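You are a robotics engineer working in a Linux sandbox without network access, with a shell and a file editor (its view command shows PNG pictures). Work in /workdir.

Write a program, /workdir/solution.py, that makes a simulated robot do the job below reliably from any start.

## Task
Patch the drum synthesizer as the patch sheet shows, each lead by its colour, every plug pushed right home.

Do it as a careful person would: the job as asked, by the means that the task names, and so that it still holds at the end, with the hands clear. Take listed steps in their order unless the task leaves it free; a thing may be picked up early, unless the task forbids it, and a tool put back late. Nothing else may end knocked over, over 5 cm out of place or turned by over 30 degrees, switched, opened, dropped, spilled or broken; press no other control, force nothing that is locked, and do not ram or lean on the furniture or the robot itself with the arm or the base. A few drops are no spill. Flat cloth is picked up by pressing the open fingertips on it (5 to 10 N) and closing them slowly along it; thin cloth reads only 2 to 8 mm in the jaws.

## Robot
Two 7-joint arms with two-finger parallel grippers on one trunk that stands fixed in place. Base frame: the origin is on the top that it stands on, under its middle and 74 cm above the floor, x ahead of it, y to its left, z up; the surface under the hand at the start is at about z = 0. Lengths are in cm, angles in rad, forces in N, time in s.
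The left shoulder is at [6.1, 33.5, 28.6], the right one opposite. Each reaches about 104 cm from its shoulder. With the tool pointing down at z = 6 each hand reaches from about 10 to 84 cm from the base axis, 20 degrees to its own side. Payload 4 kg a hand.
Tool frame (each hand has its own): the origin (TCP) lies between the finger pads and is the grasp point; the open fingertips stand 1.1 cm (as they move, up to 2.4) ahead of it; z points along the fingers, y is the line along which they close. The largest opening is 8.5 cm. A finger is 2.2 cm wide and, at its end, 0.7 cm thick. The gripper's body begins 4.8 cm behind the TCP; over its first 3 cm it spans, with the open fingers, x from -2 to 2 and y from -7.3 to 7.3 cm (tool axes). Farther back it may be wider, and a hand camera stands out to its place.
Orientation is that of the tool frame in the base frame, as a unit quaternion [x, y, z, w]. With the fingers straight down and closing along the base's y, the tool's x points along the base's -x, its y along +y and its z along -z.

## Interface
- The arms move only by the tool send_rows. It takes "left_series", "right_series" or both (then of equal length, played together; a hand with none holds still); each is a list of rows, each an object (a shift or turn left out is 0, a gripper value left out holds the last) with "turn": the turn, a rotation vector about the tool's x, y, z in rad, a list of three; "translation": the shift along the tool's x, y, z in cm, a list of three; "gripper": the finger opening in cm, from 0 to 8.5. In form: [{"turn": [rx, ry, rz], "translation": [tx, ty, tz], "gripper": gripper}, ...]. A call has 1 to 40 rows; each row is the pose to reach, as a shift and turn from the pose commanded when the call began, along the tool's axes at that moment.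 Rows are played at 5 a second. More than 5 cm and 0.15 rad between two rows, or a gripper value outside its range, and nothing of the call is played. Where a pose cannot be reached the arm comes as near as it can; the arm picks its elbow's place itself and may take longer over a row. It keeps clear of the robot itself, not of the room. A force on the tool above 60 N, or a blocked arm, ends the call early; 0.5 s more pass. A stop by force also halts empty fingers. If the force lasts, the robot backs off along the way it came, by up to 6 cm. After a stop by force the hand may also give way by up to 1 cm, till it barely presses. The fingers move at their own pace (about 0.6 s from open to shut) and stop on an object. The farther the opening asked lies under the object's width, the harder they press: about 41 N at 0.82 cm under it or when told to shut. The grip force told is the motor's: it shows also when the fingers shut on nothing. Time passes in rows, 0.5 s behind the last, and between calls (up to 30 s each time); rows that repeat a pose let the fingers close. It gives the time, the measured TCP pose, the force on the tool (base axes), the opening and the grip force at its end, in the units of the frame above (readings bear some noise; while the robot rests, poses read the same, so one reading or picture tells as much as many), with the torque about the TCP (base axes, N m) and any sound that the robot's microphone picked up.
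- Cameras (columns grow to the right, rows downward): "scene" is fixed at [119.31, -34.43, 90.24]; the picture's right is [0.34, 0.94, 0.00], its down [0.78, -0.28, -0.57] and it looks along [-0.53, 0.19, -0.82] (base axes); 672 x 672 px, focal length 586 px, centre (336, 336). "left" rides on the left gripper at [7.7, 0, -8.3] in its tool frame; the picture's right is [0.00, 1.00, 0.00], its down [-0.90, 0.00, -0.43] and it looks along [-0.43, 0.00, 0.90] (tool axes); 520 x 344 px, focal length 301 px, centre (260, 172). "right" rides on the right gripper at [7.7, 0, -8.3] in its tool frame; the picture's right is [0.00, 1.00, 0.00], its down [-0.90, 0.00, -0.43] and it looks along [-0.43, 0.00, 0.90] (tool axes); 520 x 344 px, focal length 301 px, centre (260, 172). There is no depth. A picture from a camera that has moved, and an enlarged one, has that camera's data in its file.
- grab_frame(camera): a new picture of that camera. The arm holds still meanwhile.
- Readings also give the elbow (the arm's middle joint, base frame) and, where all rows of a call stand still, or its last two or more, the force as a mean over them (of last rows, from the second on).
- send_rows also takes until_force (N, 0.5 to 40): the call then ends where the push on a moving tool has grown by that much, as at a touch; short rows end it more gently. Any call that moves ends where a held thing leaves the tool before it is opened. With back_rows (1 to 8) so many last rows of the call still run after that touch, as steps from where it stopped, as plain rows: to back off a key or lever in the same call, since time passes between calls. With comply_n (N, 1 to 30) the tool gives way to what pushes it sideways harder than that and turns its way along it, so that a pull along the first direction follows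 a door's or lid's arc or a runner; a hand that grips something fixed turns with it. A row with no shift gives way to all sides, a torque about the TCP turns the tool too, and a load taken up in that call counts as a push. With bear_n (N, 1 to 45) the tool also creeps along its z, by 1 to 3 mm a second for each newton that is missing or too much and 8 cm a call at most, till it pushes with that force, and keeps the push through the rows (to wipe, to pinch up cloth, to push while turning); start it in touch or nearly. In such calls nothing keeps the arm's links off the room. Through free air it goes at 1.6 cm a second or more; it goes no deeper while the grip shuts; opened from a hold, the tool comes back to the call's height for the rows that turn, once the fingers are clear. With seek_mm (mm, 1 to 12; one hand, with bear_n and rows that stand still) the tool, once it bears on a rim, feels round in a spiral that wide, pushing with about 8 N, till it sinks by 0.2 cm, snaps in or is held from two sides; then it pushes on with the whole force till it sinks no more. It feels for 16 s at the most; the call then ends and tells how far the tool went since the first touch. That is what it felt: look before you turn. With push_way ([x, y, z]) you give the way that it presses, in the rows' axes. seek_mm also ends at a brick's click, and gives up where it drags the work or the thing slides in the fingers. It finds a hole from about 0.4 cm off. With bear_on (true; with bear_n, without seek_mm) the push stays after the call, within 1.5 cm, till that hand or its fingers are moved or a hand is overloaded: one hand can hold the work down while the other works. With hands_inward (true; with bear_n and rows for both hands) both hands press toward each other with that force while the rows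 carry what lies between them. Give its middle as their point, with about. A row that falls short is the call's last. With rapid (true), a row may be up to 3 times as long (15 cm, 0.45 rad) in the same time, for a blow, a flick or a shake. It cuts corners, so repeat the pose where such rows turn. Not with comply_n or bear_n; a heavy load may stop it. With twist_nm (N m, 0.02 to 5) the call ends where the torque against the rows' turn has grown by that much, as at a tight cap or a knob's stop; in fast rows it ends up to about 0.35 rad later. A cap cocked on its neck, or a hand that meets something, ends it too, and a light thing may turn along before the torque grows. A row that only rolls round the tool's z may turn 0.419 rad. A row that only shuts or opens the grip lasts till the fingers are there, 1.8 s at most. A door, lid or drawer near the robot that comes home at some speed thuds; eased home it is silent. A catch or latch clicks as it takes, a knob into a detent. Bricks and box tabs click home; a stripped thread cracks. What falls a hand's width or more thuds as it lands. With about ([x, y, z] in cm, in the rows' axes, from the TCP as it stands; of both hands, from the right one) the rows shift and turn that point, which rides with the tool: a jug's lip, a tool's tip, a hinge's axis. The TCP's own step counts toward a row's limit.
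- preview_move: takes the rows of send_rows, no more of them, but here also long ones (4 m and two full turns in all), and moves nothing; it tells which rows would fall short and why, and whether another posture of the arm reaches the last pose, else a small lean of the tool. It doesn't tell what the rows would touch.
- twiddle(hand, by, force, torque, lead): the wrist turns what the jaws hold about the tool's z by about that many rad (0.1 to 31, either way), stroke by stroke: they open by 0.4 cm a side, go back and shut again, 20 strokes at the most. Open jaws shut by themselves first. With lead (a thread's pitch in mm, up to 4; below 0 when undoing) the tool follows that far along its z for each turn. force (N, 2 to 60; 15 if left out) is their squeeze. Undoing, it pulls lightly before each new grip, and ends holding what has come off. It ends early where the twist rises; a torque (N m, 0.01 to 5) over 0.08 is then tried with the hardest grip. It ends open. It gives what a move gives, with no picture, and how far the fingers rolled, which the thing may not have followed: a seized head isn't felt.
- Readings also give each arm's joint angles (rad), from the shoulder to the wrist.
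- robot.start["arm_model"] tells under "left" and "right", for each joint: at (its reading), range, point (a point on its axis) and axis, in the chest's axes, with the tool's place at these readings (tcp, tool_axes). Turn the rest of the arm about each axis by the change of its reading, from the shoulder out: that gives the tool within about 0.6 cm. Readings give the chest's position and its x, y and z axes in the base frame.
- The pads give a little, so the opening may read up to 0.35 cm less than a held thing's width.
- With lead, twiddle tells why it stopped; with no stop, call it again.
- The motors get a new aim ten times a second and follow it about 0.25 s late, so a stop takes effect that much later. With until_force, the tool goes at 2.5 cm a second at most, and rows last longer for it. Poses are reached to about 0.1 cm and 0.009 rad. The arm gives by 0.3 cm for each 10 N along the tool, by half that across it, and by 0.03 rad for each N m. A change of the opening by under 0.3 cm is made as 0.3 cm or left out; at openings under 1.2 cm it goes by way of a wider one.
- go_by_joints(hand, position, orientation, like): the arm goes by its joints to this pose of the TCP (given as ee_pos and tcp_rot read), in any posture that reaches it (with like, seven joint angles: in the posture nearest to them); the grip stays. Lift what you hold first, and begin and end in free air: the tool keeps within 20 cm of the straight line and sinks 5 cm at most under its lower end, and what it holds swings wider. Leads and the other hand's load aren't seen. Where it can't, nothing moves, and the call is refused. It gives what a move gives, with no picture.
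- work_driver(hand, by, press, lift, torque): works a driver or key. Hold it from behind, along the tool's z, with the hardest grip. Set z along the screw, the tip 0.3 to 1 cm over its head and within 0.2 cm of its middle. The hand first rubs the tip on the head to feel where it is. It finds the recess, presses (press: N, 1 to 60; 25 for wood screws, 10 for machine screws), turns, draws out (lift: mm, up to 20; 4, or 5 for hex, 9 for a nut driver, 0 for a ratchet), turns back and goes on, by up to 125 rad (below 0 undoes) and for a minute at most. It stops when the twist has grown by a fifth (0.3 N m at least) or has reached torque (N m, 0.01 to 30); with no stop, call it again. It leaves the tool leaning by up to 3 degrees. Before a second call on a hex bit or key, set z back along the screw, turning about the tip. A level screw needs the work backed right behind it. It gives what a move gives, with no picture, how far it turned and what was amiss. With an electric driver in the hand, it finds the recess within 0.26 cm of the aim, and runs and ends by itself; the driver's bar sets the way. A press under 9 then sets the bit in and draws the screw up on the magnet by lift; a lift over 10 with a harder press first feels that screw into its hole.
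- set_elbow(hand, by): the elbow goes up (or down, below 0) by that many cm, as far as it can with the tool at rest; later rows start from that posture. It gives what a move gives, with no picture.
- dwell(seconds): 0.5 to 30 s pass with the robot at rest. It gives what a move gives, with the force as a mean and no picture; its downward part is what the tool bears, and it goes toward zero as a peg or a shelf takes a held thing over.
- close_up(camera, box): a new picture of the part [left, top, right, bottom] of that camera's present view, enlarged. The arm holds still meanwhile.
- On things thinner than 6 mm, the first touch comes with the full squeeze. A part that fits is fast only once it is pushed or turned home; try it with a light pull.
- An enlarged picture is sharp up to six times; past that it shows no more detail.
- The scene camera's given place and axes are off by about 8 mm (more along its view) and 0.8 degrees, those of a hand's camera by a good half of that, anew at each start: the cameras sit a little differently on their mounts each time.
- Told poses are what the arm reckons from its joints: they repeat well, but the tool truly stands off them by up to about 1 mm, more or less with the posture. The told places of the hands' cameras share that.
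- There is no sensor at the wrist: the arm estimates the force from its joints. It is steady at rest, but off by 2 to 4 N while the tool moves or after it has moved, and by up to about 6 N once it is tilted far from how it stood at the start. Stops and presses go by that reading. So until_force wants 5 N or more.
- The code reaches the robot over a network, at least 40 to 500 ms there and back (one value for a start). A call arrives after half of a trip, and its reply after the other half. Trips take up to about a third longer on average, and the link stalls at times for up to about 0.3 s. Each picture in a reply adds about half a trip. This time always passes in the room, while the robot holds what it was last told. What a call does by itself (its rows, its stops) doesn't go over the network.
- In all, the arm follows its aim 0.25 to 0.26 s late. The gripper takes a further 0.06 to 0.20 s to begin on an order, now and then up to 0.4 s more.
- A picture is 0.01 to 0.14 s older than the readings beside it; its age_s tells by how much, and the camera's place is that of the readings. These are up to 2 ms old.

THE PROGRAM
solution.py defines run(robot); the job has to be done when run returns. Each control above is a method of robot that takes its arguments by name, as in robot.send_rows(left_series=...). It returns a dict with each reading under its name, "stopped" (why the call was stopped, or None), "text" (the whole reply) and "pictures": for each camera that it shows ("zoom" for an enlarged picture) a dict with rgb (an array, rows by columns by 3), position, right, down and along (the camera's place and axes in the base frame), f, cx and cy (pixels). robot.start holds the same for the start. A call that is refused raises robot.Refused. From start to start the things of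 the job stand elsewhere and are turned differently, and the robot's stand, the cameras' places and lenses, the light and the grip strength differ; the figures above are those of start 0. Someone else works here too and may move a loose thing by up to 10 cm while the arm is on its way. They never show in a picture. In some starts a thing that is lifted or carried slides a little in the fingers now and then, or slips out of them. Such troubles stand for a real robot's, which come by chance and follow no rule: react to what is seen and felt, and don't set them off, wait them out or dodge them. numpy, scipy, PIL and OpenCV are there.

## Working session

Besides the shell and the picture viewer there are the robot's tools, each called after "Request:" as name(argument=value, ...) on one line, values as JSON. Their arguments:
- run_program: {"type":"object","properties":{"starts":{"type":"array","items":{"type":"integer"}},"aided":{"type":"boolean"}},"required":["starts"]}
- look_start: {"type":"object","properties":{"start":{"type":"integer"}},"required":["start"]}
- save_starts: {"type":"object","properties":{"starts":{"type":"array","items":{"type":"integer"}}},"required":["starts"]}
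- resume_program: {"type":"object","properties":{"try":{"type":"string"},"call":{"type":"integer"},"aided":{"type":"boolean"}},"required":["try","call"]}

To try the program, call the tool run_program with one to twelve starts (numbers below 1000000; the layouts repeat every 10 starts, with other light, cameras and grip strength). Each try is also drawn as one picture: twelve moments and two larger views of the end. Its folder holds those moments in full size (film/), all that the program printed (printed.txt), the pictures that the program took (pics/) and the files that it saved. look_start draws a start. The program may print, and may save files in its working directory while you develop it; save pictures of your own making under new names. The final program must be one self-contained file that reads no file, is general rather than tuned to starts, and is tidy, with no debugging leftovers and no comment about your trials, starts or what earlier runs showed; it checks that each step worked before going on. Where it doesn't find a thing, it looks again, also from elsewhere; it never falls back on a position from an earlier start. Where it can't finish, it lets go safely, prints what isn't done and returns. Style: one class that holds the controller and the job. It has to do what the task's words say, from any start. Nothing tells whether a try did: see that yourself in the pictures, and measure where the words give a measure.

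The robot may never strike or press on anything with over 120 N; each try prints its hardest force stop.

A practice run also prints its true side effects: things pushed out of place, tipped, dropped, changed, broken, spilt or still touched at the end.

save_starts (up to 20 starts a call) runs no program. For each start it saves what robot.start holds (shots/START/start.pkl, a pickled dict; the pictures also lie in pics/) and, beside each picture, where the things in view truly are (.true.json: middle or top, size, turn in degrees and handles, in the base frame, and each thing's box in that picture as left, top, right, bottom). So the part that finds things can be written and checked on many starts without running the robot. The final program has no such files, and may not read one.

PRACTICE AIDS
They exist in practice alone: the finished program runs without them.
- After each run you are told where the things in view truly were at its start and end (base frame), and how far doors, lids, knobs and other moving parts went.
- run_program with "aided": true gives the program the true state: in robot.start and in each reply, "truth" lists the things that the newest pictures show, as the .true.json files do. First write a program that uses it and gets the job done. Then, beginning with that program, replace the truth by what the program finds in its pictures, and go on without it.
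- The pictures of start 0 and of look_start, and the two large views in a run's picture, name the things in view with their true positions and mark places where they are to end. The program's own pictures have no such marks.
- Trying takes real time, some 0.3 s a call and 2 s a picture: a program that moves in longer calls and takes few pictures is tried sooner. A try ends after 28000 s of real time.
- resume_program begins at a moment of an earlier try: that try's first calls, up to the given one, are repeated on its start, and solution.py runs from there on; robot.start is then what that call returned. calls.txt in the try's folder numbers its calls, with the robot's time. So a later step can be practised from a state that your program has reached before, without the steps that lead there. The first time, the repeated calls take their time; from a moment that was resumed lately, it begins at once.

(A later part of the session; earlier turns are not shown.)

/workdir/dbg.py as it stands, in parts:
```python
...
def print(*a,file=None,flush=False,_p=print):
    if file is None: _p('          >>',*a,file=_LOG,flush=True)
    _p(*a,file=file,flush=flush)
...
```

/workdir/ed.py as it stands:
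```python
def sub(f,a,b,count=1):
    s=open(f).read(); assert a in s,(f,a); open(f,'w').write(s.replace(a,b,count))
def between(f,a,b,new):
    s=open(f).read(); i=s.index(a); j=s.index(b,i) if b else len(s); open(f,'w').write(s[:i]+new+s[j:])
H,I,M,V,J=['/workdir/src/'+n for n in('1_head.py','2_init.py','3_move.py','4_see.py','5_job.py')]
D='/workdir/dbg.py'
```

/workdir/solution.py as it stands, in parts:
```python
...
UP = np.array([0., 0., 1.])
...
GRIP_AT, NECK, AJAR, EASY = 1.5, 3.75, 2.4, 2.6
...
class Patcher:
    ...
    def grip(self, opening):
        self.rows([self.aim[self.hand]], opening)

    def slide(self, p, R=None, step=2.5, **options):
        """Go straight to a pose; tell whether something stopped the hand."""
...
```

```bash
cd /workdir && sed -n 1,350p src/5_job.py
```

```text
    # ------------------------------------------------------------------ looking about

    def viewpoint(self, target, like, distance=22., across=None, way=-2.5 * UP):
        """Plan to see a target much this way and with the tool much like this; from two sides of a line if given."""
        yaw, tilt, roll, far = grid(bearing(like[:, 0]) + np.arange(0, 360, 20) * DEG, np.arange(-30, 91, 15) * DEG,
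                                    np.array([-25, 0, 25]) * DEG, distance + np.arange(0, 25, 6))
        R = turn(heading(yaw), roll) @ tool(yaw, tilt)
        sight = R @ SIGHT
        p = target - far[:, None] * sight - R @ self.mount[self.hand][0]
        cost = 0.7 * (3 - (like * R).sum((1, 2))) + length(way) - sight @ way + 0.06 * (far - distance)
        places = [p]
        if across is not None:
            aside = unit(np.cross(sight, across))
            aside *= np.where(dot(aside, p - self.pose()[0]) > 0, 0.2, -0.2) * far[:, None]
            places = [p - aside, p + aside]
        for place in places:
            cost[self.headroom(place, R) < -1] = np.inf
            left = np.flatnonzero(np.isfinite(cost))
            cost[left[self.hand_room(place[left], R[left], AJAR) < 3]] = np.inf
        return self.choose(cost, R, *places)

    def facing(self, yaw, tilt):
        """Tool axes turned by yaw from the way that the synthesizer faces."""
        return tool(self.yaw(self.synth) - np.pi / 2 + yaw, tilt)

    def survey(self):
        """Find the synthesizer, its mat and the sheet, and read which jacks each lead joins."""
        for swing in (0, 0.6, -0.6):
            for self.hand in HANDS[::-1]:
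                self.rest(swing)
            view = self.picture('scene')
            _, (middle, R) = self.find_synth(view, np.array([60, 0, MAT + HEIGHT]), np.arange(0, 360, 4) * DEG, (170, 170), 2)
            close = self.picture('scene', middle, 50)
            likeness, self.synth = self.find_synth(close, middle, bearing(R[:, 0]) + np.arange(-4, 4.1, 0.5) * DEG, (46, 22), 5)
            if likeness < 0.5:
                continue
            self.centre_on_rings(close)
            marks = self.find_sheet(view) or ()
            self.patch = {colour: [k for k, mark in enumerate(marks) if mark == colour] for colour in COLOURS if colour in marks}
            self.hand = min(HANDS, key=lambda hand: length(self.arms[hand].shoulder - self.synth[0]))
            if self.patch and all(len(jacks) == 2 for jacks in self.patch.values()) and self.calibrate(close):
                view, close = (self.mounted(taken, self.mount_error['scene']) for taken in (view, close))
                self.find_mat(view)
                self.find_sheet(view)
                self.portray(close)
                return
        raise Setback('the synthesizer or its sheet was not found')

    def calibrate(self, close):
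        """See the jacks from several sides, to learn just where they are and how the cameras sit."""
        sightings = [(close, self.find_rings(close))]
        for yaw, tilt in ((-60, 45), (60, 45), (90, 0), (0, 15), (-90, 0), (0, 50), (180, 30)):
            plan = self.viewpoint(self.synth[0], self.facing(yaw * DEG, tilt * DEG), 27.)
            if not plan:
                continue
            self.travel(plan)
            view, known = self.picture(self.hand), self.synth
            yaws = self.yaw(known) + np.arange(-3, 3.1, 0.5) * DEG
            likeness, found = self.find_synth(view, known[0], yaws, (38, 22), 5)
            self.synth = found if likeness > 0.35 else known
            sightings = [(seen, rings) for seen, rings in (*sightings, (view, self.find_rings(view))) if len(rings) >= 3]
            self.synth = known
            shown = [sum(jack in rings for _, rings in sightings) for jack in range(len(JACKS))]
            if sightings and self.adjust(sightings) < 0.08 and len(sightings) >= 5 and min(shown) >= 2:
                return True
        return False

    def colour_of(self, jack):
        return next(colour for colour, jacks in self.patch.items() if jack in jacks)

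    def free_jacks(self, colour):
        return [jack for jack in self.patch[colour] if jack not in self.seated]

    def spot(self, view, colour):
        """Note where a lead's loose plugs are, or last were if they are hidden; tell whether it lies free."""
        count, found, closer = len(self.free_jacks(colour)), [], []
        for guess in self.spot_plugs(view, colour)[:count + 2]:
            if len(found) < count and not any(in_view(close, guess.shoulder, 100) for close in closer):
                closer.append(self.picture('scene', behind(guess, 10), 42))
                found += self.apart([plug for plug in self.spot_plugs(closer[-1], colour) if plug.score > 0.72], found)
        self.loose[colour] = (found + self.apart(self.loose[colour], found))[:count]
        return len(found) > 1 and self.lies_free(closer[-1], found[:2])

    @staticmethod
    def apart(plugs, others):
        return [plug for plug in plugs if all(length(behind(plug, 1.6) - behind(other, 1.6)) > 1.4 for other in others)]

    def to_synth(self, points):
        return box_distance(self.from_synth(points), *SYNTH_PARTS[0])

    def guesses(self, colour):
        """Where loose plugs of a colour seem to be; looks ever further.

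        The plug nearer to the synthesizer comes first if it can be taken, as its mate gets dragged that way.
        """
        def trouble(plug):
            plan = self.grasp(plug)
            return 2 * max((plan.cost if plan else 9) - 2, 0) + 0.3 * self.to_synth(plug.shoulder)

        yield from sorted(self.loose[colour], key=trouble)
        self.rest()
        self.track()
        view = self.picture('scene')
        self.spot(view, colour)
        yield from self.loose[colour]
        for x, y in ((24, 0), (-26, 0), (0, -10), (0, 8), (-30, 22), (42, -5)):
            target = self.on_synth([x, y, -3])
            plan = self.viewpoint(target, self.facing(0, 15 * DEG), 36.)
            if plan:
                self.travel(plan)
                plugs = self.spot_plugs(self.picture(self.hand, target, 40), colour)
                yield from [plug for plug in plugs[:2] if plug.score > (0.75 if colour == 'white' else 0.6)]
        yield from self.spot_plugs(view, colour)[:3]

    def examine(self, guess):
        """Look closely at a plug from two sides; at its cable too, if its barrel seems hard to take."""
        plan = self.grasp(guess)
        target = behind(guess, 1 if plan and plan.cost < EASY else 5)
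        outward = tool(bearing(target - self.arms[self.hand].shoulder), 30 * DEG)
        plan = self.viewpoint(target, plan.R if plan else outward, across=guess.axis)
        if not plan:
            return None
        self.travel(plan)
        views = [self.picture(self.hand, target, 24)]
        self.move(plan.places[1], opening=AJAR)
        views.append(self.picture(self.hand, target, 24))
        for pair in (views, views[::-1]):
            plugs = [max((self.fit_plug(pair, way) for way in (plug, reversed_plug(plug))), key=lambda way: way.score)
                     for plug in self.spot_plugs(pair[0], guess.colour)[:3]]
            plugs = [plug for plug in plugs if plug.score > (0.77 if self.setbacks[guess.colour] < 3 else 0.7)]
            if plugs:
                plug = max(plugs, key=lambda plug: plug.score - 0.1 * min(length(plug.shoulder - guess.shoulder), 5))
                plug.cable = self.follow(views, plug)
                return plug
        return None

    # ------------------------------------------------------------------ picking up

    def neighbours(self, plug):
        """The other loose plugs, as rods."""
        others = [other for colour, plugs in self.loose.items()
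                  for other in (self.apart(plugs, [plug]) if colour == plug.colour else plugs)]
        return [(behind(other, -PIN), behind(other, BARREL), RADIUS) for other in others]

    def approach(self, plug, cost, p, R, opening, floor, spare):
        """Choose among grasps; one whose fingers have to stay more than spare higher to clear the floor is no good."""
        points, radii = self.hull(p, R, opening)
        lift = np.maximum(floor - 0.02 - (points[..., 2] - radii).min(1), 0)
        p, points, left = p + lift[:, None] * UP, points + lift[:, None, None] * UP, np.flatnonzero(lift < spare)
        cost = np.where(lift < spare, cost + (lift / 0.3) ** 2, np.inf)
        cost += self.setbacks[plug.colour] * self.rng.random(len(p))
        gap = self.hand_room(p[left], R[left], opening[left])
        crowd = rod_distance(points[left, :12], self.neighbours(plug)).min(1)
        cost[left] += np.where(gap < 0.25, np.inf, 0.6 * ramp(gap, 1, 0.25) + 3 * ramp(crowd, 0.3, -0.3))
        plan = self.choose(cost, R, p + np.maximum(-self.headroom(p, R), 6)[:, None] * UP, p, p + 11 * UP)
        if plan:
            plan.opening, plan.lift = opening[plan.index], lift[plan.index]
        return plan

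    def grasp(self, plug):
        """Plan to take a plug by its barrel, with the fingers tilted towards its tip."""
        tilt, skew, roll = grid(np.array([0, 12, 18, 24, 30, 37, 44, 51, 57]) * DEG, np.arange(-30, 31, 7.5) * DEG,
                                np.array([-60, -35, -16, -8, 0, 8, 16, 35, 60]) * DEG)
        yaw, pitch = bearing(plug.axis) + skew, np.arcsin(plug.axis[2])
        R = turn(heading(yaw, pitch), roll) @ tool(yaw, tilt + pitch)
        pinch = np.array([-PAD, 0, TIP]) + np.minimum(LYING / np.maximum(np.sin(tilt), 0.1), 1.7)[:, None] * [1, 0, 0]
        pinch[tilt == 0] = PAD, 0, TIP - LYING
        depth = (pinch[:, 0] + PAD) * np.sin(tilt) + (TIP - pinch[:, 2]) * np.cos(tilt)
        half = np.where(tilt > 0, 0.6, PAD)[:, None]
        p = behind(plug, GRIP_AT + half - 0.7 * skew[:, None] ** 2) + half * heading(yaw, pitch) - apply(R, pinch)
        cost = (0.3 * ((tilt - 31 * DEG) / (15 * DEG)) ** 2 + (skew / (30 * DEG)) ** 2 + (roll / (25 * DEG)) ** 2
                + ((LYING - depth) / 0.3) ** 2)
        floor = min(self.support(behind(plug, 1.6)), behind(plug, 1.6)[2] - 0.4)
        plan = self.approach(plug, cost, p, R, AJAR + 2.6 * abs(np.tan(skew)), floor, depth - 0.2)
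        if plan:
            axis = np.array([np.cos(tilt[plan.index]), 0, np.sin(tilt[plan.index])])
            plan.held = make_plug(plug.colour, pinch[plan.index] - plan.lift * plan.R[2] * [1, 0, 1] + GRIP_AT * axis, axis)
        return plan

    def nip(self, plug):
        """Plan to take a plug by its cable, which the fingers may meet much more askew."""
        k, back, skew, tilt = grid([k for k in (3, 4, 6, 8, 11) if k < len(plug.cable) - 1], (0, 1),
                                   np.arange(-70, 71, 10) * DEG, np.array([8, 20, 30, 40, 50, 60]) * DEG)
        if not len(k):
            return None
        at, way = plug.cable[k], plug.cable[k - 1] - plug.cable[k + 1]
        R = tool(bearing(way) + skew + np.pi * back, tilt)
        floor = np.minimum(self.support(at), at[:, 2] - THIN)
        depth = np.minimum(at[:, 2] - floor, 0.9)
        pinch = np.array([-PAD, 0, TIP]) + (depth / (np.sin(tilt) + np.cos(tilt)))[:, None] * [1, 0, -1]
        askew = np.arcsin(abs(dot(unit(way), R[:, :, 1])[:, 0]))
        cost = 0.15 * k + 0.02 * k ** 2 + 3 * back + (askew / (45 * DEG)) ** 3 + ((tilt - 30 * DEG) / (40 * DEG)) ** 2
        plan = self.approach(plug, cost, at - apply(R, pinch), R, AJAR + 1.4 * np.tan(askew), floor, 0.1)
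        if plan:
            i = plan.index
            axis = np.array([np.cos(tilt[i]), 0, np.sin(tilt[i])]) * (1 - 2 * back[i])
            plan.held = make_plug(plug.colour, pinch[i] + (k[i] + BARREL + RELIEF) * axis, axis)
        return plan

    def shove(self, plug):
        """Plan to wipe a plug away from the end of the synthesizer that it lies by, with the shut fingers."""
        middle = behind(plug, BARREL / 2)
        x, _, z = self.from_synth(middle)
        if abs(x) < END - 1 or z > -2 or self.to_synth(middle) > 4.5:
            return None
        out = np.sign(x) * self.synth[1][:, 0]
        yaw, tilt, roll, inset = grid(bearing(out) + np.arange(0, 360, 30) * DEG, np.arange(-30, 31, 15) * DEG,
                                      np.arange(-45, 46, 15) * DEG, (0.6, 1.2, 1.7, 2.2))
        R = turn(heading(yaw), roll) @ tool(yaw, tilt)
        p = middle - inset[:, None] * out - TIP * R[:, :, 2]
        cost = 6.5 - inset + R[:, 2, 2] + 1.5 * ramp(rod_distance(middle + 4 * out, self.neighbours(plug)), 4, 1)
        cost[self.hand_room(p, R, 0.) < 0.25] = np.inf
        plan = self.choose(cost, R, p + np.maximum(-self.headroom(p, R), 6)[:, None] * UP, p, p + 5 * out)
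        if plan:
            plan.held = None
        return plan

    def way_to_take(self, plug):
        """Plan to take a plug by its barrel if that is easy, else to get at it in the least troublesome way."""
        plan, setbacks = self.grasp(plug), self.setbacks[plug.colour]
        if plan and plan.cost < EASY - setbacks % 2:
            return plan
        plans = [plan for plan in (plan, self.nip(plug), self.shove(plug)) if plan]
        return min(plans, key=lambda plan: plan.cost + 2 * setbacks * self.rng.random(), default=None)

    def find_loose(self, colour):
        """A loose plug of the colour, and a plan to get at it."""
        found = []
        for guess in self.guesses(colour):
            if self.apart([guess], found):
                plug = self.examine(guess)
                self.loose[colour] = self.apart(self.loose[colour], [guess, plug or guess]) + [plug] * bool(plug)
                plan = plug and self.way_to_take(plug)
                if plan:
                    return plug, plan
                found += self.apart([plug] * bool(plug), found)
            if len(found) == len(self.free_jacks(colour)):
                raise Setback('its plug lies where it cannot be taken')
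        raise Setback('no plug was found within reach')

    def pick(self, colour):
        """Take a plug by its barrel; one that lies badly is first brought to lie better."""
        for _ in range(4):
            plug, plan = self.find_loose(colour)
            self.travel(plan)
            self.move(plan.places[1] + 6 * UP, until_force=10)
            if not plan.held:
                self.wipe(plug, plan)
            elif self.grip_place(plan.held) > BARREL:
                self.take(plug, plan, self.close_on_cable, 0.45)
                self.lay_down()
            else:
                return self.take(plug, plan, self.close_on_barrel, 0.15)
        raise Setback('its plug lies where it cannot be taken')

    def wipe(self, plug, plan):
        """From over a plug, feel down beside it with the shut fingers and draw them outward along the top."""
        _, start, end = plan.places
        self.grip(0)
        self.move(start + 2.5 * UP, until_force=12)
        self.slide(start - 1.2 * UP, step=0.4, until_force=6)
        start, R = self.aim[self.hand]
        self.rows([(start + t * (end - start) * [1, 1, 0], R) for t in np.linspace(0, 1, 40) ** 1.3],
                  bear_n=5, push_way=(-R[2]).tolist())
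        self.loose[plug.colour] = [*self.apart(self.loose[plug.colour], [plug]),
                                   make_plug(plug.colour, plug.shoulder + 0.5 * (end - start) * [1, 1, 0], plug.axis)]
        self.climb(6)

    def take(self, plug, plan, close, deeper):
        """From over a plug, feel down to what it lies on, close the fingers and lift it."""
        _, low, high = plan.places
        self.grip(plan.opening)
        if self.plug_score(self.picture(self.hand), plug.colour, plug.shoulder[None], plug.axis[None], (0.2, 0.3))[0] < 0.3:
            if self.grip_place(plan.held) < BARREL:
                raise Setback('the plug has moved')
        self.move(low + 2.5 * UP, until_force=12)
        if self.slide(low - deeper * UP, step=0.4, until_force=7) and self.pose()[0][2] > low[2] + 0.5:
            raise Setback('something is under the fingers')
        self.held = close(plan)
        self.loose[plug.colour] = self.apart(self.loose[plug.colour], [plug])
        self.move(high, until_force=12)

    def close_on_cable(self, plan):
        self.grip(0)
        if not 0.1 < self.opening() < 0.55:
            self.grip(plan.opening)
            raise Setback('the fingers did not close on the cable')
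        return plan.held

    def close_on_barrel(self, plan):
        """Shut the fingers, which turns the plug in line with them; take it anew till it is held at the right place."""
        for chances in (2, 1, 0):
            self.grip(0)
            if not 0.25 < self.opening() < 1.6:
                break
            held = self.fit_held(plan.held, ROUGH + [0, 0.5 * (plan.opening - AJAR) + (not self.on_barrel()), 0])
            error = (held.shoulder - plan.held.shoulder) @ plan.held.axis
            if self.on_barrel() and (-0.75 < error < 0.5 or not chances):
                return held
            self.grip(AJAR + 0.3)
            target = self.aim[self.hand][0] + error * plan.R @ plan.held.axis
            self.slide(target + 0.25 * UP, step=0.5, until_force=10)
            self.slide(target, step=0.5, until_force=7)
        self.grip(plan.opening)
        raise Setback('the fingers did not close on the barrel')

    def on_barrel(self):
        return 1.1 < self.opening() < 1.6

    def look_in_hand(self, play=ROUGH):
        """Measure the held plug, and make sure that it is held well enough to be plugged in."""
        self.held = self.fit_held(self.held, play)
        if not (self.on_barrel() and self.slant(self.held) > -0.1 and 0.4 < self.grip_place(self.held) < 2.5):
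            raise Setback('the plug has to be taken anew')

    # ------------------------------------------------------------------ laying down

    def landings(self):
        """Places beside the synthesizer and directions for the held plug, each with the trouble of taking it there."""
        x, y, yaw = grid((-54, -50, -46, -42, 12, 17, 22), (-10, -4, 2, 8), np.arange(0, 360, 24) * DEG)
        place = self.mat[0] + np.column_stack([x, y, 0 * x]) @ self.mat[1].T
        place[:, 2] = self.support(place)
        retake = np.full(len(place), 7.)
        for tilt in (30 * DEG, 48 * DEG):
            R = tool(yaw, tilt)
            p = place + UP - TIP * R[:, :, 2]
            gap, chains = self.hand_room(p, R, AJAR), np.stack([p + 11 * UP, p + 2 * heading(yaw)], 1)
            retake = np.minimum(retake, self.postures(chains, R[:, None])[0] + 1.5 * ramp(gap, 4, 0.5) + 7 * (gap < 0.5))
        leads = [(tip, tip + 4 * (rear - tip), radius) for tip, rear, radius in self.neighbours(self.held)]
        cost = (2 * retake + 0.12 * length(place - self.pose()[0]) + 2 * ramp(rod_distance(place, leads), 5, 1)
                + 3 * ramp(length(place - self.arms[self.hand].shoulder), 88, 100)
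                + self.setbacks[self.held.colour] * self.rng.random(len(place)))
        if self.anchor is not None:
            cost += np.where(length(place - self.anchor) > CABLE - 8, np.inf, 1 - np.cos(yaw - bearing(place - self.anchor)))
        return place, yaw, cost

    def lay_down(self):
        """Put the held plug down where it can be taken well; one that dangles is drawn along till it lies."""
        place, yaw, cost = self.landings()
        slant, reach = self.slant(self.held), self.grip_place(self.held)
        k, droop = grid(np.arange(len(cost)), (0, 0.3, 0.6, -0.5, -1) if reach > BARREL + RELIEF else (0, 0.3, 0.6))
        R = tool(yaw[k] + np.pi * (slant < 0), np.clip(np.copysign(np.pi / 2 - droop, slant) - slant, -0.5, 0.95))
        p = place[k] - (reach - GRIP_AT) * heading(yaw[k]) - TIP * R[:, :, 2]
        points, radii = self.hull(p, R, AJAR)
        p[:, 2] += np.maximum(place[k, 2], self.support(p)) + 0.3 - (points[..., 2] - radii).min(1)
        spin = 3 - (self.pose()[1] * R).sum((1, 2))
        cost = np.where(self.hand_room(p, R, AJAR) < 1, np.inf, cost[k] + abs(droop) + 0.3 * spin)
        plan = self.choose(cost, R, p + max(14, reach + PIN + 2) * UP + (reach + 1) * heading(yaw[k]), p)
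        self.travel(plan)
        self.slide(plan.places[1], until_force=7)
```

```bash
cd /workdir && sed -n 351,700p src/5_job.py
```

```text
        k = k[plan.index]
        self.loose[self.held.colour].append(make_plug(self.held.colour, place[k] + heading(yaw[k]) * GRIP_AT + LYING * UP,
                                                      heading(yaw[k])))
        self.let_go()

    def let_go(self):
        self.held, self.snapped = None, False
        self.grip(AJAR)
        self.climb(6)

    # ------------------------------------------------------------------ plugging in

    def stand_up(self, jack):
        """Swing the plug in the fingers till it points nearly along them, its tail on the synthesizer's edge."""
        self.track()
        place = self.grip_place(self.held)
        pinch, tail, edge = behind(self.held, place), min(3., BARREL + RELIEF - 0.3 - place), -PAD - 0.2
        slant = np.arcsin(min((pinch[0] - edge) / tail, 0.85))
        last, slant = pinch[2] - tail * np.cos(slant), min(0.85 * slant, self.slant(self.held))
        axis = np.array([np.sin(slant), 0, np.cos(slant)])
        expected = make_plug(self.held.colour, pinch + place * axis, axis)
        x, tilt = grid(np.arange(-14, 14.1, 1.), np.arange(17, 36, 3) * DEG)
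        R, corner = self.facing(0 * x, tilt), self.on_synth(np.column_stack([x, 0 * x + FRONT, 0 * x]))
        first, end = corner - R @ [edge, 0, TIP + 0.7], corner - R @ [edge, 0, last]
        gap = self.hand_room(end + 0.8 * R[:, :, 0], R, self.opening())
        cost = 3 * tilt + 0.05 * abs(x - JACKS[jack, 0]) + 0.02 * length(corner - self.pose()[0]) + 0.3 * ramp(abs(x), 10, 14)
        cost += 0.5 * ramp(rod_distance(corner, [(a, a + UP, 0) for a in self.on_synth(JACKS[list(self.seated)])]), 6, 4.5)
        cost[(gap < 0.7) | ((end + R @ behind(expected, -PIN))[:, 2] < self.mat[0][2] + 0.45)] = np.inf
        plan = self.choose(cost, R, first + self.synth[1] @ [0, -4, 12], first, end)
        self.travel(plan)
        _, first, end = plan.places
        self.move(first + 4 * UP, until_force=12)
        self.move(first, until_force=12)
        stopped = self.slide(end, step=0.35, until_force=30)
        for _ in range(2):
            lag = end - self.pose()[0]
            if not stopped and length(lag) > 0.35:
                stopped = self.slide(self.aim[self.hand][0] + 0.7 * lag, step=0.35, until_force=15)
        self.held = expected
        self.slide(end + plan.R @ [0.8, 0, -0.5], step=0.5)
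        self.move(first + self.synth[1] @ [0, -2, 13])
        self.look_in_hand()

    def upright(self, jack, held):
        """Plan to bring a plug so held straight down into a jack, and to rise from there over the cables."""
        yaw, others = np.arange(0, 360, 15) * DEG, self.seated - {jack}
        R = tool(yaw, -self.slant(held))
        home = self.on_synth(JACKS[jack]) - R @ held.shoulder
        self.seated, seated = others, self.seated
        gap = self.hand_room(home, R, AJAR, skip=6)
        self.seated = seated
        cables = [(at + 4 * UP, at + 14 * UP, 0) for at in self.on_synth(JACKS[list(others)])]
        crowd = ramp(rod_distance(self.hull(home, R, AJAR)[0][:, -len(BALLS):], cables) - BALLS[:, 3], 4, -2).mean(1)
        winding = (1 - np.cos(yaw - bearing(self.pose()[1][:, 0]))) * (0.2 if self.anchor is None else 0.5)
        cost = np.where(gap < 0, np.inf, 0.7 * ramp(gap, 0.7, 0) + 2 * crowd + winding)
        cost += 0.5 * self.setbacks[held.colour] * self.rng.random(len(R))
        return self.choose(cost, R, home + 13 * UP, home, home + 22 * UP) or self.choose(cost, R, home + 13 * UP, home)

    def tip_height(self):
        p, R = self.pose()
        return (p + R @ behind(self.held, -PIN))[2] - self.synth[0][2]

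    def bear_down(self, force, rows, **options):
        """Press straight down. A plug that gives way all at once without a snap has toppled in the fingers."""
        before = self.tip_height()
        self.rows([self.aim[self.hand]] * rows, bear_n=force, push_way=(-self.aim[self.hand][1][2]).tolist(), **options)
        if before > 0.6 - PIN and self.tip_height() < -0.15 - PIN and self.on_barrel() and not self.snapped:
            self.bear_down(2, 7)
            raise Setback('the plug toppled')

    def insert(self, jack, sweeps):
        """Bring the held plug over its jack and plug it in; tell whether it went home."""
        plan = self.upright(jack, self.held)
        if not plan:
            return False
        self.travel(plan)
        self.move(plan.places[1] + HOVER * UP, until_force=10)
        if not self.track() and self.plug_in(jack, sweeps):
            return True
        self.slide(plan.places[0], until_force=10)
        return False

    def plug_in(self, jack, sweeps):
        """From over the jack, push the plug home; a cable that gets under it keeps it out and has to be swept aside."""
        for radius in sweeps:
            self.look_in_hand(CLOSE)
            turned = self.aim[self.hand][1]
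            R = tool(bearing(turned[:, 0]), -self.slant(self.held))
            if np.sum(R * turned) < 1 + 2 * np.cos(15 * DEG):
                break
            home, self.snapped = self.on_synth(JACKS[jack]) - R @ self.held.shoulder, False
            self.slide(home + (PIN + 1.1) * UP, R, step=1, until_force=10)
            if radius:
                self.sweep(home + (PIN + 0.12) * UP, radius)
            self.slide(home + (PIN - 1.5) * UP, step=0.25, until_force=6)
            found = self.tip_height() < -0.7 or self.seek()
            if found:
                if self.push(20, 28, 36) or self.push_neck(jack):
                    return True
                self.retake(jack, GRIP_AT)
            self.slide(home + HOVER * UP, step=1)
            if not found:
                break
        return False

    def seek(self):
        """Feel round for the hole; tell whether the pin sank into it before the search ran out."""
        began = self.readings['time_s']
        self.bear_down(15, 3, seek_mm=7)
        return self.tip_height() < (-0.3 if self.readings['time_s'] < began + 15 else -1.2)

    def sweep(self, middle, radius):
        """Lead the tip of the held plug out from the middle, round a circle and back."""
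        R, yaws = self.aim[self.hand][1], self.rng.uniform(0, 7) + self.rng.choice((-1, 1)) * np.linspace(0, 7, 22)
        reach = radius * np.r_[0, 0.35, 0.7, np.ones(len(yaws)), 0.5, 0]
        self.slide(middle, step=0.3, until_force=6)
        self.rows([(p, R) for p in middle + reach[:, None] * heading(np.pad(yaws, (3, 2), 'edge'))], until_force=10)
        self.slide(middle + 0.2 * UP, step=0.5)

    def push(self, *forces):
        """Push down ever harder till the plug snaps home, then ease off; tell whether it did."""
        for force in forces:
            self.bear_down(force, 11 if force == forces[0] else 6)
            if self.snapped:
                self.bear_down(max(force, 32), 6)
                break
        self.bear_down(2, 7)
        return self.snapped

    def retake(self, jack, place):
        """Take the plug that stands in a jack, taken to be nearly home, that far behind its shoulder."""
        self.grip(AJAR)
        self.held.shoulder = self.held.shoulder + (place - self.grip_place(self.held)) * self.held.axis
        self.slide(self.on_synth(JACKS[jack]) + 2 * THIN * UP - self.aim[self.hand][1] @ self.held.shoulder,
                   step=0.5, until_force=12)
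        self.grip(0)

    def push_neck(self, jack):
        """Push a plug by its neck, where the fingers can't slip; tell whether it snapped home."""
        for _ in range(2):
            self.retake(jack, NECK)
            on_neck = not self.on_barrel()
            if self.push(30, 45) or on_neck:
                break
        return self.snapped

    # ------------------------------------------------------------------ the job

    def tether(self, colour):
        """Note where the lead is made fast, if it is; give that jack."""
        mate = min(self.seated.intersection(self.patch[colour]), default=None)
        self.anchor = None if mate is None else self.on_synth(JACKS[mate]) + 5 * UP
        return mate

    def patch_plug(self, colour):
        """Bring one loose plug of the colour into one of its jacks."""
        mate = self.tether(colour)
        if mate is not None and self.setbacks[colour] % 4 == 2:
            self.hoist(mate)
        else:
            self.pick(colour)
        jack = min(self.free_jacks(colour), key=lambda jack: length(self.on_synth(JACKS[jack]) - self.pose()[0]))
        self.look_in_hand()
        for sweeps in ((0, *SWEEPS), SWEEPS, SWEEPS[::-1], SWEEPS):
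            self.stand_up(jack)
            if self.insert(jack, sweeps):
                self.seated.add(jack)
                self.pressed.discard(jack)
                return self.let_go()
        raise Setback('the plug did not go into its jack')

    def straddle(self, jack):
        """Bring the open fingers down round the cable over a seated plug, which then counts as held."""
        colour, axis = self.colour_of(jack), heading(0, 65 * DEG)
        held = make_plug(colour, TIP * UP + GRIP_AT * axis, axis)
        plan = self.upright(jack, held)
        self.travel(plan)
        self.move(plan.places[1] + NECK * UP, until_force=12)
        self.seated.discard(jack)
        self.tether(colour)
        self.held = held

    def unplug(self, jack):
        """Draw out the straddled plug. One that sits so tight that it lifts the synthesizer is set back and left."""
        self.retake(jack, GRIP_AT - 0.5)
        start, unloaded, self.tugged = self.aim[self.hand][0], self.force(), False
        if self.on_barrel():
            self.slide(start + (PIN + 0.7) * UP, step=0.8)
            if self.tugged or unloaded[2] - self.force()[2] < 8:
                self.tugged = False
                self.slide(start + HOVER * UP, step=1)
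                return
            self.slide(start, step=0.4)
        self.seated.add(jack)
        self.let_go()
        raise Setback('its plug cannot be drawn out')

    def aloft(self, places, cost):
        """Go by the joints to one of these places in free air, with the tool turned any way."""
        k, yaw, tilt, roll = grid(np.arange(len(places)), np.arange(0, 360, 40) * DEG, np.arange(-60, 91, 30) * DEG,
                                  np.arange(-60, 61, 30) * DEG)
        R = turn(heading(yaw), roll) @ tool(yaw, tilt)
        plan = self.choose(cost[k] + R[:, 2, 2] - 0.3 * (R * self.pose()[1]).sum((1, 2)), R, places[k])
        if not plan:
            raise Setback('it is out of reach')
        self.jump(plan.q, (plan.places[0], plan.R))

    def hoist(self, jack):
        """Draw out a seated plug and lift its lead by it, to let the other plug down on the free part of the mat."""
        self.straddle(jack)
        self.unplug(jack)
        self.rise(14, until_force=10)
        start, turned = self.aim[self.hand]
        top, swing = grid(np.arange(60, 81, 5), np.arange(30, 91, 15) * DEG)
        R = turn(unit(np.cross(start - self.arms[self.hand].shoulder, UP)), swing) @ turned
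        plan = self.choose(swing - 0.2 * top, R, start * [1, 1, 0] + top[:, None] * UP)
        if not plan:
            raise Setback('the lead cannot be lifted clear')
        self.loose[self.held.colour] = []
        self.move(plan.places[0], plan.R, until_force=12)
        landing, top = (self.mat[0] + 17 * self.mat[1][:, 0]) * [1, 1, 0], np.arange(65, 81, 5)
        self.aloft(landing + top[:, None] * UP, -0.2 * top)
        self.aloft(landing[None] + 36 * UP, np.zeros(1))

    def reseat(self, jack):
        """Push home a plug that stands in its jack; if that has been done before, plug it in afresh."""
        self.straddle(jack)
        self.pressed ^= {jack}
        if jack in self.pressed:
            self.push_neck(jack)
        else:
            self.unplug(jack)
            if not self.plug_in(jack, SWEEPS):
                raise Setback('the plug did not go into its jack')
        self.seated.add(jack)
        self.let_go()

    def take_stock(self):
        """Look afresh at where everything is, and at which jacks have their plugs."""
        self.rest()
        self.track(exactly=True)
        self.find_sheet(self.picture('scene'))
        view = self.picture('scene', self.synth[0], 36)
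        for colour, jacks in self.patch.items():
            for jack in jacks:
                likeness = self.stands_in(view, colour, jack)
                if likeness > 0.8:
                    self.seated.add(jack)
                elif likeness < 0.6 and self.tugged:
                    self.seated.discard(jack)
        self.tugged = False

    def inspect(self):
        """Pictures of the plugs from low down, for each side that the hand gets to."""
        sides = []
        for yaw in self.yaw(self.synth) + np.arange(30, 360, 60) * DEG:
            way = heading(yaw, -35 * DEG)
            plan = self.viewpoint(self.synth[0], self.pose()[1], 33., way=25 * way)
            if plan and plan.R @ SIGHT @ way > 0.92 and self.attempt('Inspecting', self.travel, plan):
                sides.append([self.picture(self.hand, self.on_synth([x, 0, 1]), 12) for x in (-9.5, 0, 9.5)])
        return sides

    def find_proud(self):
        """Note the seated plugs that don't look right home; one that was pressed gets the benefit of the doubt."""
        sides = self.inspect()
        self.proud = set()
        for jack, gap in self.gaps(sides).items() if sides else ():
            likeness = max(self.stands_in(view, self.colour_of(jack), jack) for views in sides for view in views)
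            if gap > (0.22 if jack in self.pressed else 0.12) or likeness < (0.6 if jack in self.pressed else 0.68):
                self.proud.add(jack)

    def attempt(self, title, step, *arguments):
        """Do a step; after a setback, get the hand free and empty. Tell whether it worked."""
        try:
            step(*arguments)
            return True
        except (Setback, self.robot.Refused) as setback:
            print(f'{title}: {setback}.')
        try:
            snagged = self.slide(self.aim[self.hand][0] + max(0., 19 - self.pose()[0][2]) * UP, step=1.5, until_force=8)
            if self.held and snagged:
                raise Setback('the lead is caught')
            if self.held:
                self.lay_down()
        except (Setback, self.robot.Refused):
            self.held = None
            self.slide(self.aim[self.hand][0] * [1, 1, 0], until_force=6)
            self.grip(AJAR)
            self.slide(self.aim[self.hand][0] + 6 * UP)
        self.grip(AJAR)
        return False

    def next_colour(self):
        """The lead to work on: one that is half done, else the nearest that lies free; those that give trouble wait."""
        ranks = {colour: (self.setbacks[colour] // 4, len(self.free_jacks(colour))) for colour in self.patch
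                 if self.free_jacks(colour) and self.setbacks[colour] < 12}
        self.track()
        view, choice = self.picture('scene'), []
        for colour in ranks:
            if ranks[colour] == min(ranks.values()):
                free = self.spot(view, colour)
                choice.append((not free, min((self.to_synth(plug.shoulder) for plug in self.loose[colour]), default=50), colour))
        return min(choice)[2] if choice else None

    def patch_all(self):
        """Plug in every plug that can be."""
        for _ in range(60):
            if self.tugged:
                self.attempt('Taking stock', self.take_stock)
            colour = self.next_colour()
            if not colour:
                return
            free = len(self.free_jacks(colour))
            self.attempt(f'The {colour} lead', self.patch_plug, colour)
            self.setbacks[colour] = 0 if len(self.free_jacks(colour)) < free else self.setbacks[colour] + 1
            if self.setbacks[colour] % 2 == 0 < self.setbacks[colour]:
                self.attempt('Taking stock', self.take_stock)

    def finish(self):
        """Patch, look the work over and mend it, till nothing is amiss."""
        for chances in range(6, -1, -1):
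            self.patch_all()
            self.attempt('Taking stock', self.take_stock)
            self.find_proud()
            if not chances or not (self.proud or self.next_colour()):
                return
            for jack in sorted(self.proud):
                colour = self.colour_of(jack)
                self.setbacks[colour] += not self.attempt(f'The {colour} lead', self.reseat, jack)

    def run(self):
        try:
            for self.hand in HANDS:
                self.slide(self.aim[self.hand][0] + 10 * UP, opening=AJAR)
            self.survey()
            self.finish()
            self.rest()
        except (Setback, self.robot.Refused) as setback:
            print(f'Stopped: {setback}.')
        left = [colour for colour, jacks in self.patch.items() if not set(jacks) <= self.seated - self.proud]
        print('All leads are patched.' if self.patch and not left else f'Not done: {", ".join(left) or "any lead"}.')


def run(robot):
    Patcher(robot).run()
```

```bash
cd /workdir && cat build.sh && python3 - <<'E'
from ed import *
sub(J,"""            self.slide(self.aim[self.hand][0] + 6 * UP)
        self.grip(AJAR)
        return False""","""            self.slide(self.aim[self.hand][0] + 6 * UP)
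        self.snapped = False
        self.grip(AJAR)
        return False""")
E
./build.sh && python3 - <<'E'
import ast,re,collections
s=open('/workdir/solution.py').read()
t=ast.parse(s)
names=[]
for n in ast.walk(t):
    if isinstance(n,(ast.FunctionDef,ast.ClassDef)): names.append(n.name)
for n in t.body:
    if isinstance(n,ast.Assign):
        for x in ast.walk(n.targets[0]):
            if isinstance(x,ast.Name): names.append(x.id)
for nme in names:
    c=len(re.findall(r'\b'+nme+r'\b',s))
    if c<2: print('unused',nme)
print(max(len(l) for l in s.splitlines()), sum(len(l)>120 for l in s.splitlines()), len(s.splitlines()))
E
python3 -m pyflakes solution.py 2>&1 | head; cat dbg_opts.py; cat brief.sh
```

```text
#!/bin/sh
cd /workdir; cat src/[0-9]*.py > solution.py
if [ "$1" = dev ]; then printf '\n\nimport sys; sys.path.insert(0,"/workdir")\nexec(open("/workdir/dbg.py").read())\n' >> solution.py; fi
unused __init__
129 19 1625
python3.13: No module named pyflakes
_LIMIT,_TMAX,_FINAL,_RESUME=99,2600,False,None
#!/bin/sh
# one line per attempt
for r in "$@"; do python3 - "$r" <<'PY'
import re,sys
out=[]
for l in open('/workdir/runs/%s/log.txt'%sys.argv[1]):
    w=l.split(); t=' '.join(w[2:])
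    if not w: continue
    if w[0]=='>>': out.append('!!'+' '.join(w[1:]).split(': ')[-1])
    elif t.startswith('====='): out.append('\n%s#%s %s%s'%(w[1],w[0],w[3],w[4]))
    elif t.startswith('examine: none'): out.append('NONE')
    elif t.startswith('examine'): m=re.search(r'\[(.*?)\]@(\d+),(-?\d+) s([\d.]+)',t); out.append('(%s)@%s%s'%(','.join('%.0f'%float(x) for x in m[1].split()[:2]),m[2],'' if abs(int(m[3]))<9 else '/'+m[3])+(' sc'+m[4] if float(m[4])<.8 else ''))
    elif t.startswith('grasp'): out.append(('g%s' if int(w[15])<4 else 'NIP%s')%w[5]+(' k'+w[9] if abs(int(w[9]))>25 else ''))
    elif t.startswith('held'):
        m=re.search(r'TIPERR \[(.*?)\]',t); e=sum(float(x)**2 for x in m[1].split())**.5 if m else 0
        out.append('%s/%.1f'%(w[3],float(w[4][1:]))+('E%.1f'%e if e>0.6 else ''))
    elif t.startswith('insert'): out.append('J%s@%s'%(w[3],w[5] if len(w)>5 else 'None'))
    elif 'snap' in t: out.append('SNAP'+(w[2][4:] if t.startswith('bear') else '')+(' POP' if 'pop' in t else ''))
    elif t.startswith('bear2 '): pass
    elif t.startswith('bear'): m=re.search(r'tip (-?[\d.]+)',t); out.append('B%s:%s'%(w[2][4:],m and m[1])+(' POP' if 'pop' in t else ''))
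    elif t.startswith('stop') or t.startswith('heard'):
        m=re.search(r'tip (-?[\d.]+)',t); k=re.search(r'touch (\d+)',t)
        out.append(('t'+k[1] if k else 'sank' if 'sank' in t else 'STOP:'+re.sub(r'.*hand\): ','',t)[:40])+(':%.1f'%float(m[1]) if m else '')+(' POP' if 'pop' in t else '')+(' THUD' if 'thud' in t else ''))
    elif t.startswith(('TRACK','FORCE','END','STOCK','GAPS','PROUD')): out.append(t)
    elif t.startswith(('lay_down','rest','reseat','wipe','hoist','sweep','push_neck')): out.append(t.upper())
    elif not w[0].isdigit(): out.append(l.strip())
print('##',sys.argv[1],' '.join(out))
PY
done
```

```bash
cd /workdir && awk 'length>120 {print FILENAME":"FNR": "$0}' src/*.py
```

```text
src/1_head.py:24:                          (3.38, 0.57, -0.34, 0.3, -0.95), (3.36, 0.62, -0.26, 0.4, -0.9), (4.65, 0.28, -0.19, 0.3, -0.95)])
src/1_head.py:25: BODY_OUTLINE = np.array([*REAR_OUTLINE, (0.02, 0.4, 0.5, 0.1, 1), (0.02, 0.46, 0.44, 0.1, 1), (0.02, 0.52, 0.37, 0.2, 1)])
src/4_see.py:92:             likeness, middle, right, _ = self.match(view, template / np.sum(template ** 2), scale, planes, size, cv2.TM_CCORR)
src/4_see.py:176:         for scale, size, steps, leans in ((1.5, (90, 60), (8 * DEG, 6.), [0]), (3, (50, 26), (2 * DEG, 1.5), [-1, 0, 1])):
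src/4_see.py:229:         return np.clip(self.contrast(view, self.tint(view, colour), BODY_OUTLINE, shoulder, axis, steps), -0.3, 1).mean(1)
src/4_see.py:336:         """How likely, as a logarithm, the plug in a jack stands at each of the heights GAPS; views are from one place."""
src/4_see.py:373:         x = np.column_stack(grid(slant + np.arange(-36, 37, 6) * DEG, place + np.arange(-3, 3.6, 0.12), (-0.4, 0, 0.4), [0]))
src/5_job.py:32:             _, (middle, R) = self.find_synth(view, np.array([60, 0, MAT + HEIGHT]), np.arange(0, 360, 4) * DEG, (170, 170), 2)
src/5_job.py:34:             likeness, self.synth = self.find_synth(close, middle, bearing(R[:, 0]) + np.arange(-4, 4.1, 0.5) * DEG, (46, 22), 5)
src/5_job.py:39:             self.patch = {colour: [k for k, mark in enumerate(marks) if mark == colour] for colour in COLOURS if colour in marks}
src/5_job.py:61:             sightings = [(seen, rings) for seen, rings in (*sightings, (view, self.find_rings(view))) if len(rings) >= 3]
src/5_job.py:177:             plan.held = make_plug(plug.colour, pinch[plan.index] - plan.lift * plan.R[2] * [1, 0, 1] + GRIP_AT * axis, axis)
src/5_job.py:273:         if self.plug_score(self.picture(self.hand), plug.colour, plug.shoulder[None], plug.axis[None], (0.2, 0.3))[0] < 0.3:
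src/5_job.py:328:             retake = np.minimum(retake, self.postures(chains, R[:, None])[0] + 1.5 * ramp(gap, 4, 0.5) + 7 * (gap < 0.5))
src/5_job.py:334:             cost += np.where(length(place - self.anchor) > CABLE - 8, np.inf, 1 - np.cos(yaw - bearing(place - self.anchor)))
src/5_job.py:352:         self.loose[self.held.colour].append(make_plug(self.held.colour, place[k] + heading(yaw[k]) * GRIP_AT + LYING * UP,
src/5_job.py:376:         cost = 3 * tilt + 0.05 * abs(x - JACKS[jack, 0]) + 0.02 * length(corner - self.pose()[0]) + 0.3 * ramp(abs(x), 10, 14)
src/5_job.py:377:         cost += 0.5 * ramp(rod_distance(corner, [(a, a + UP, 0) for a in self.on_synth(JACKS[list(self.seated)])]), 6, 4.5)
src/5_job.py:653:                 choice.append((not free, min((self.to_synth(plug.shoulder) for plug in self.loose[colour]), default=50), colour))
```

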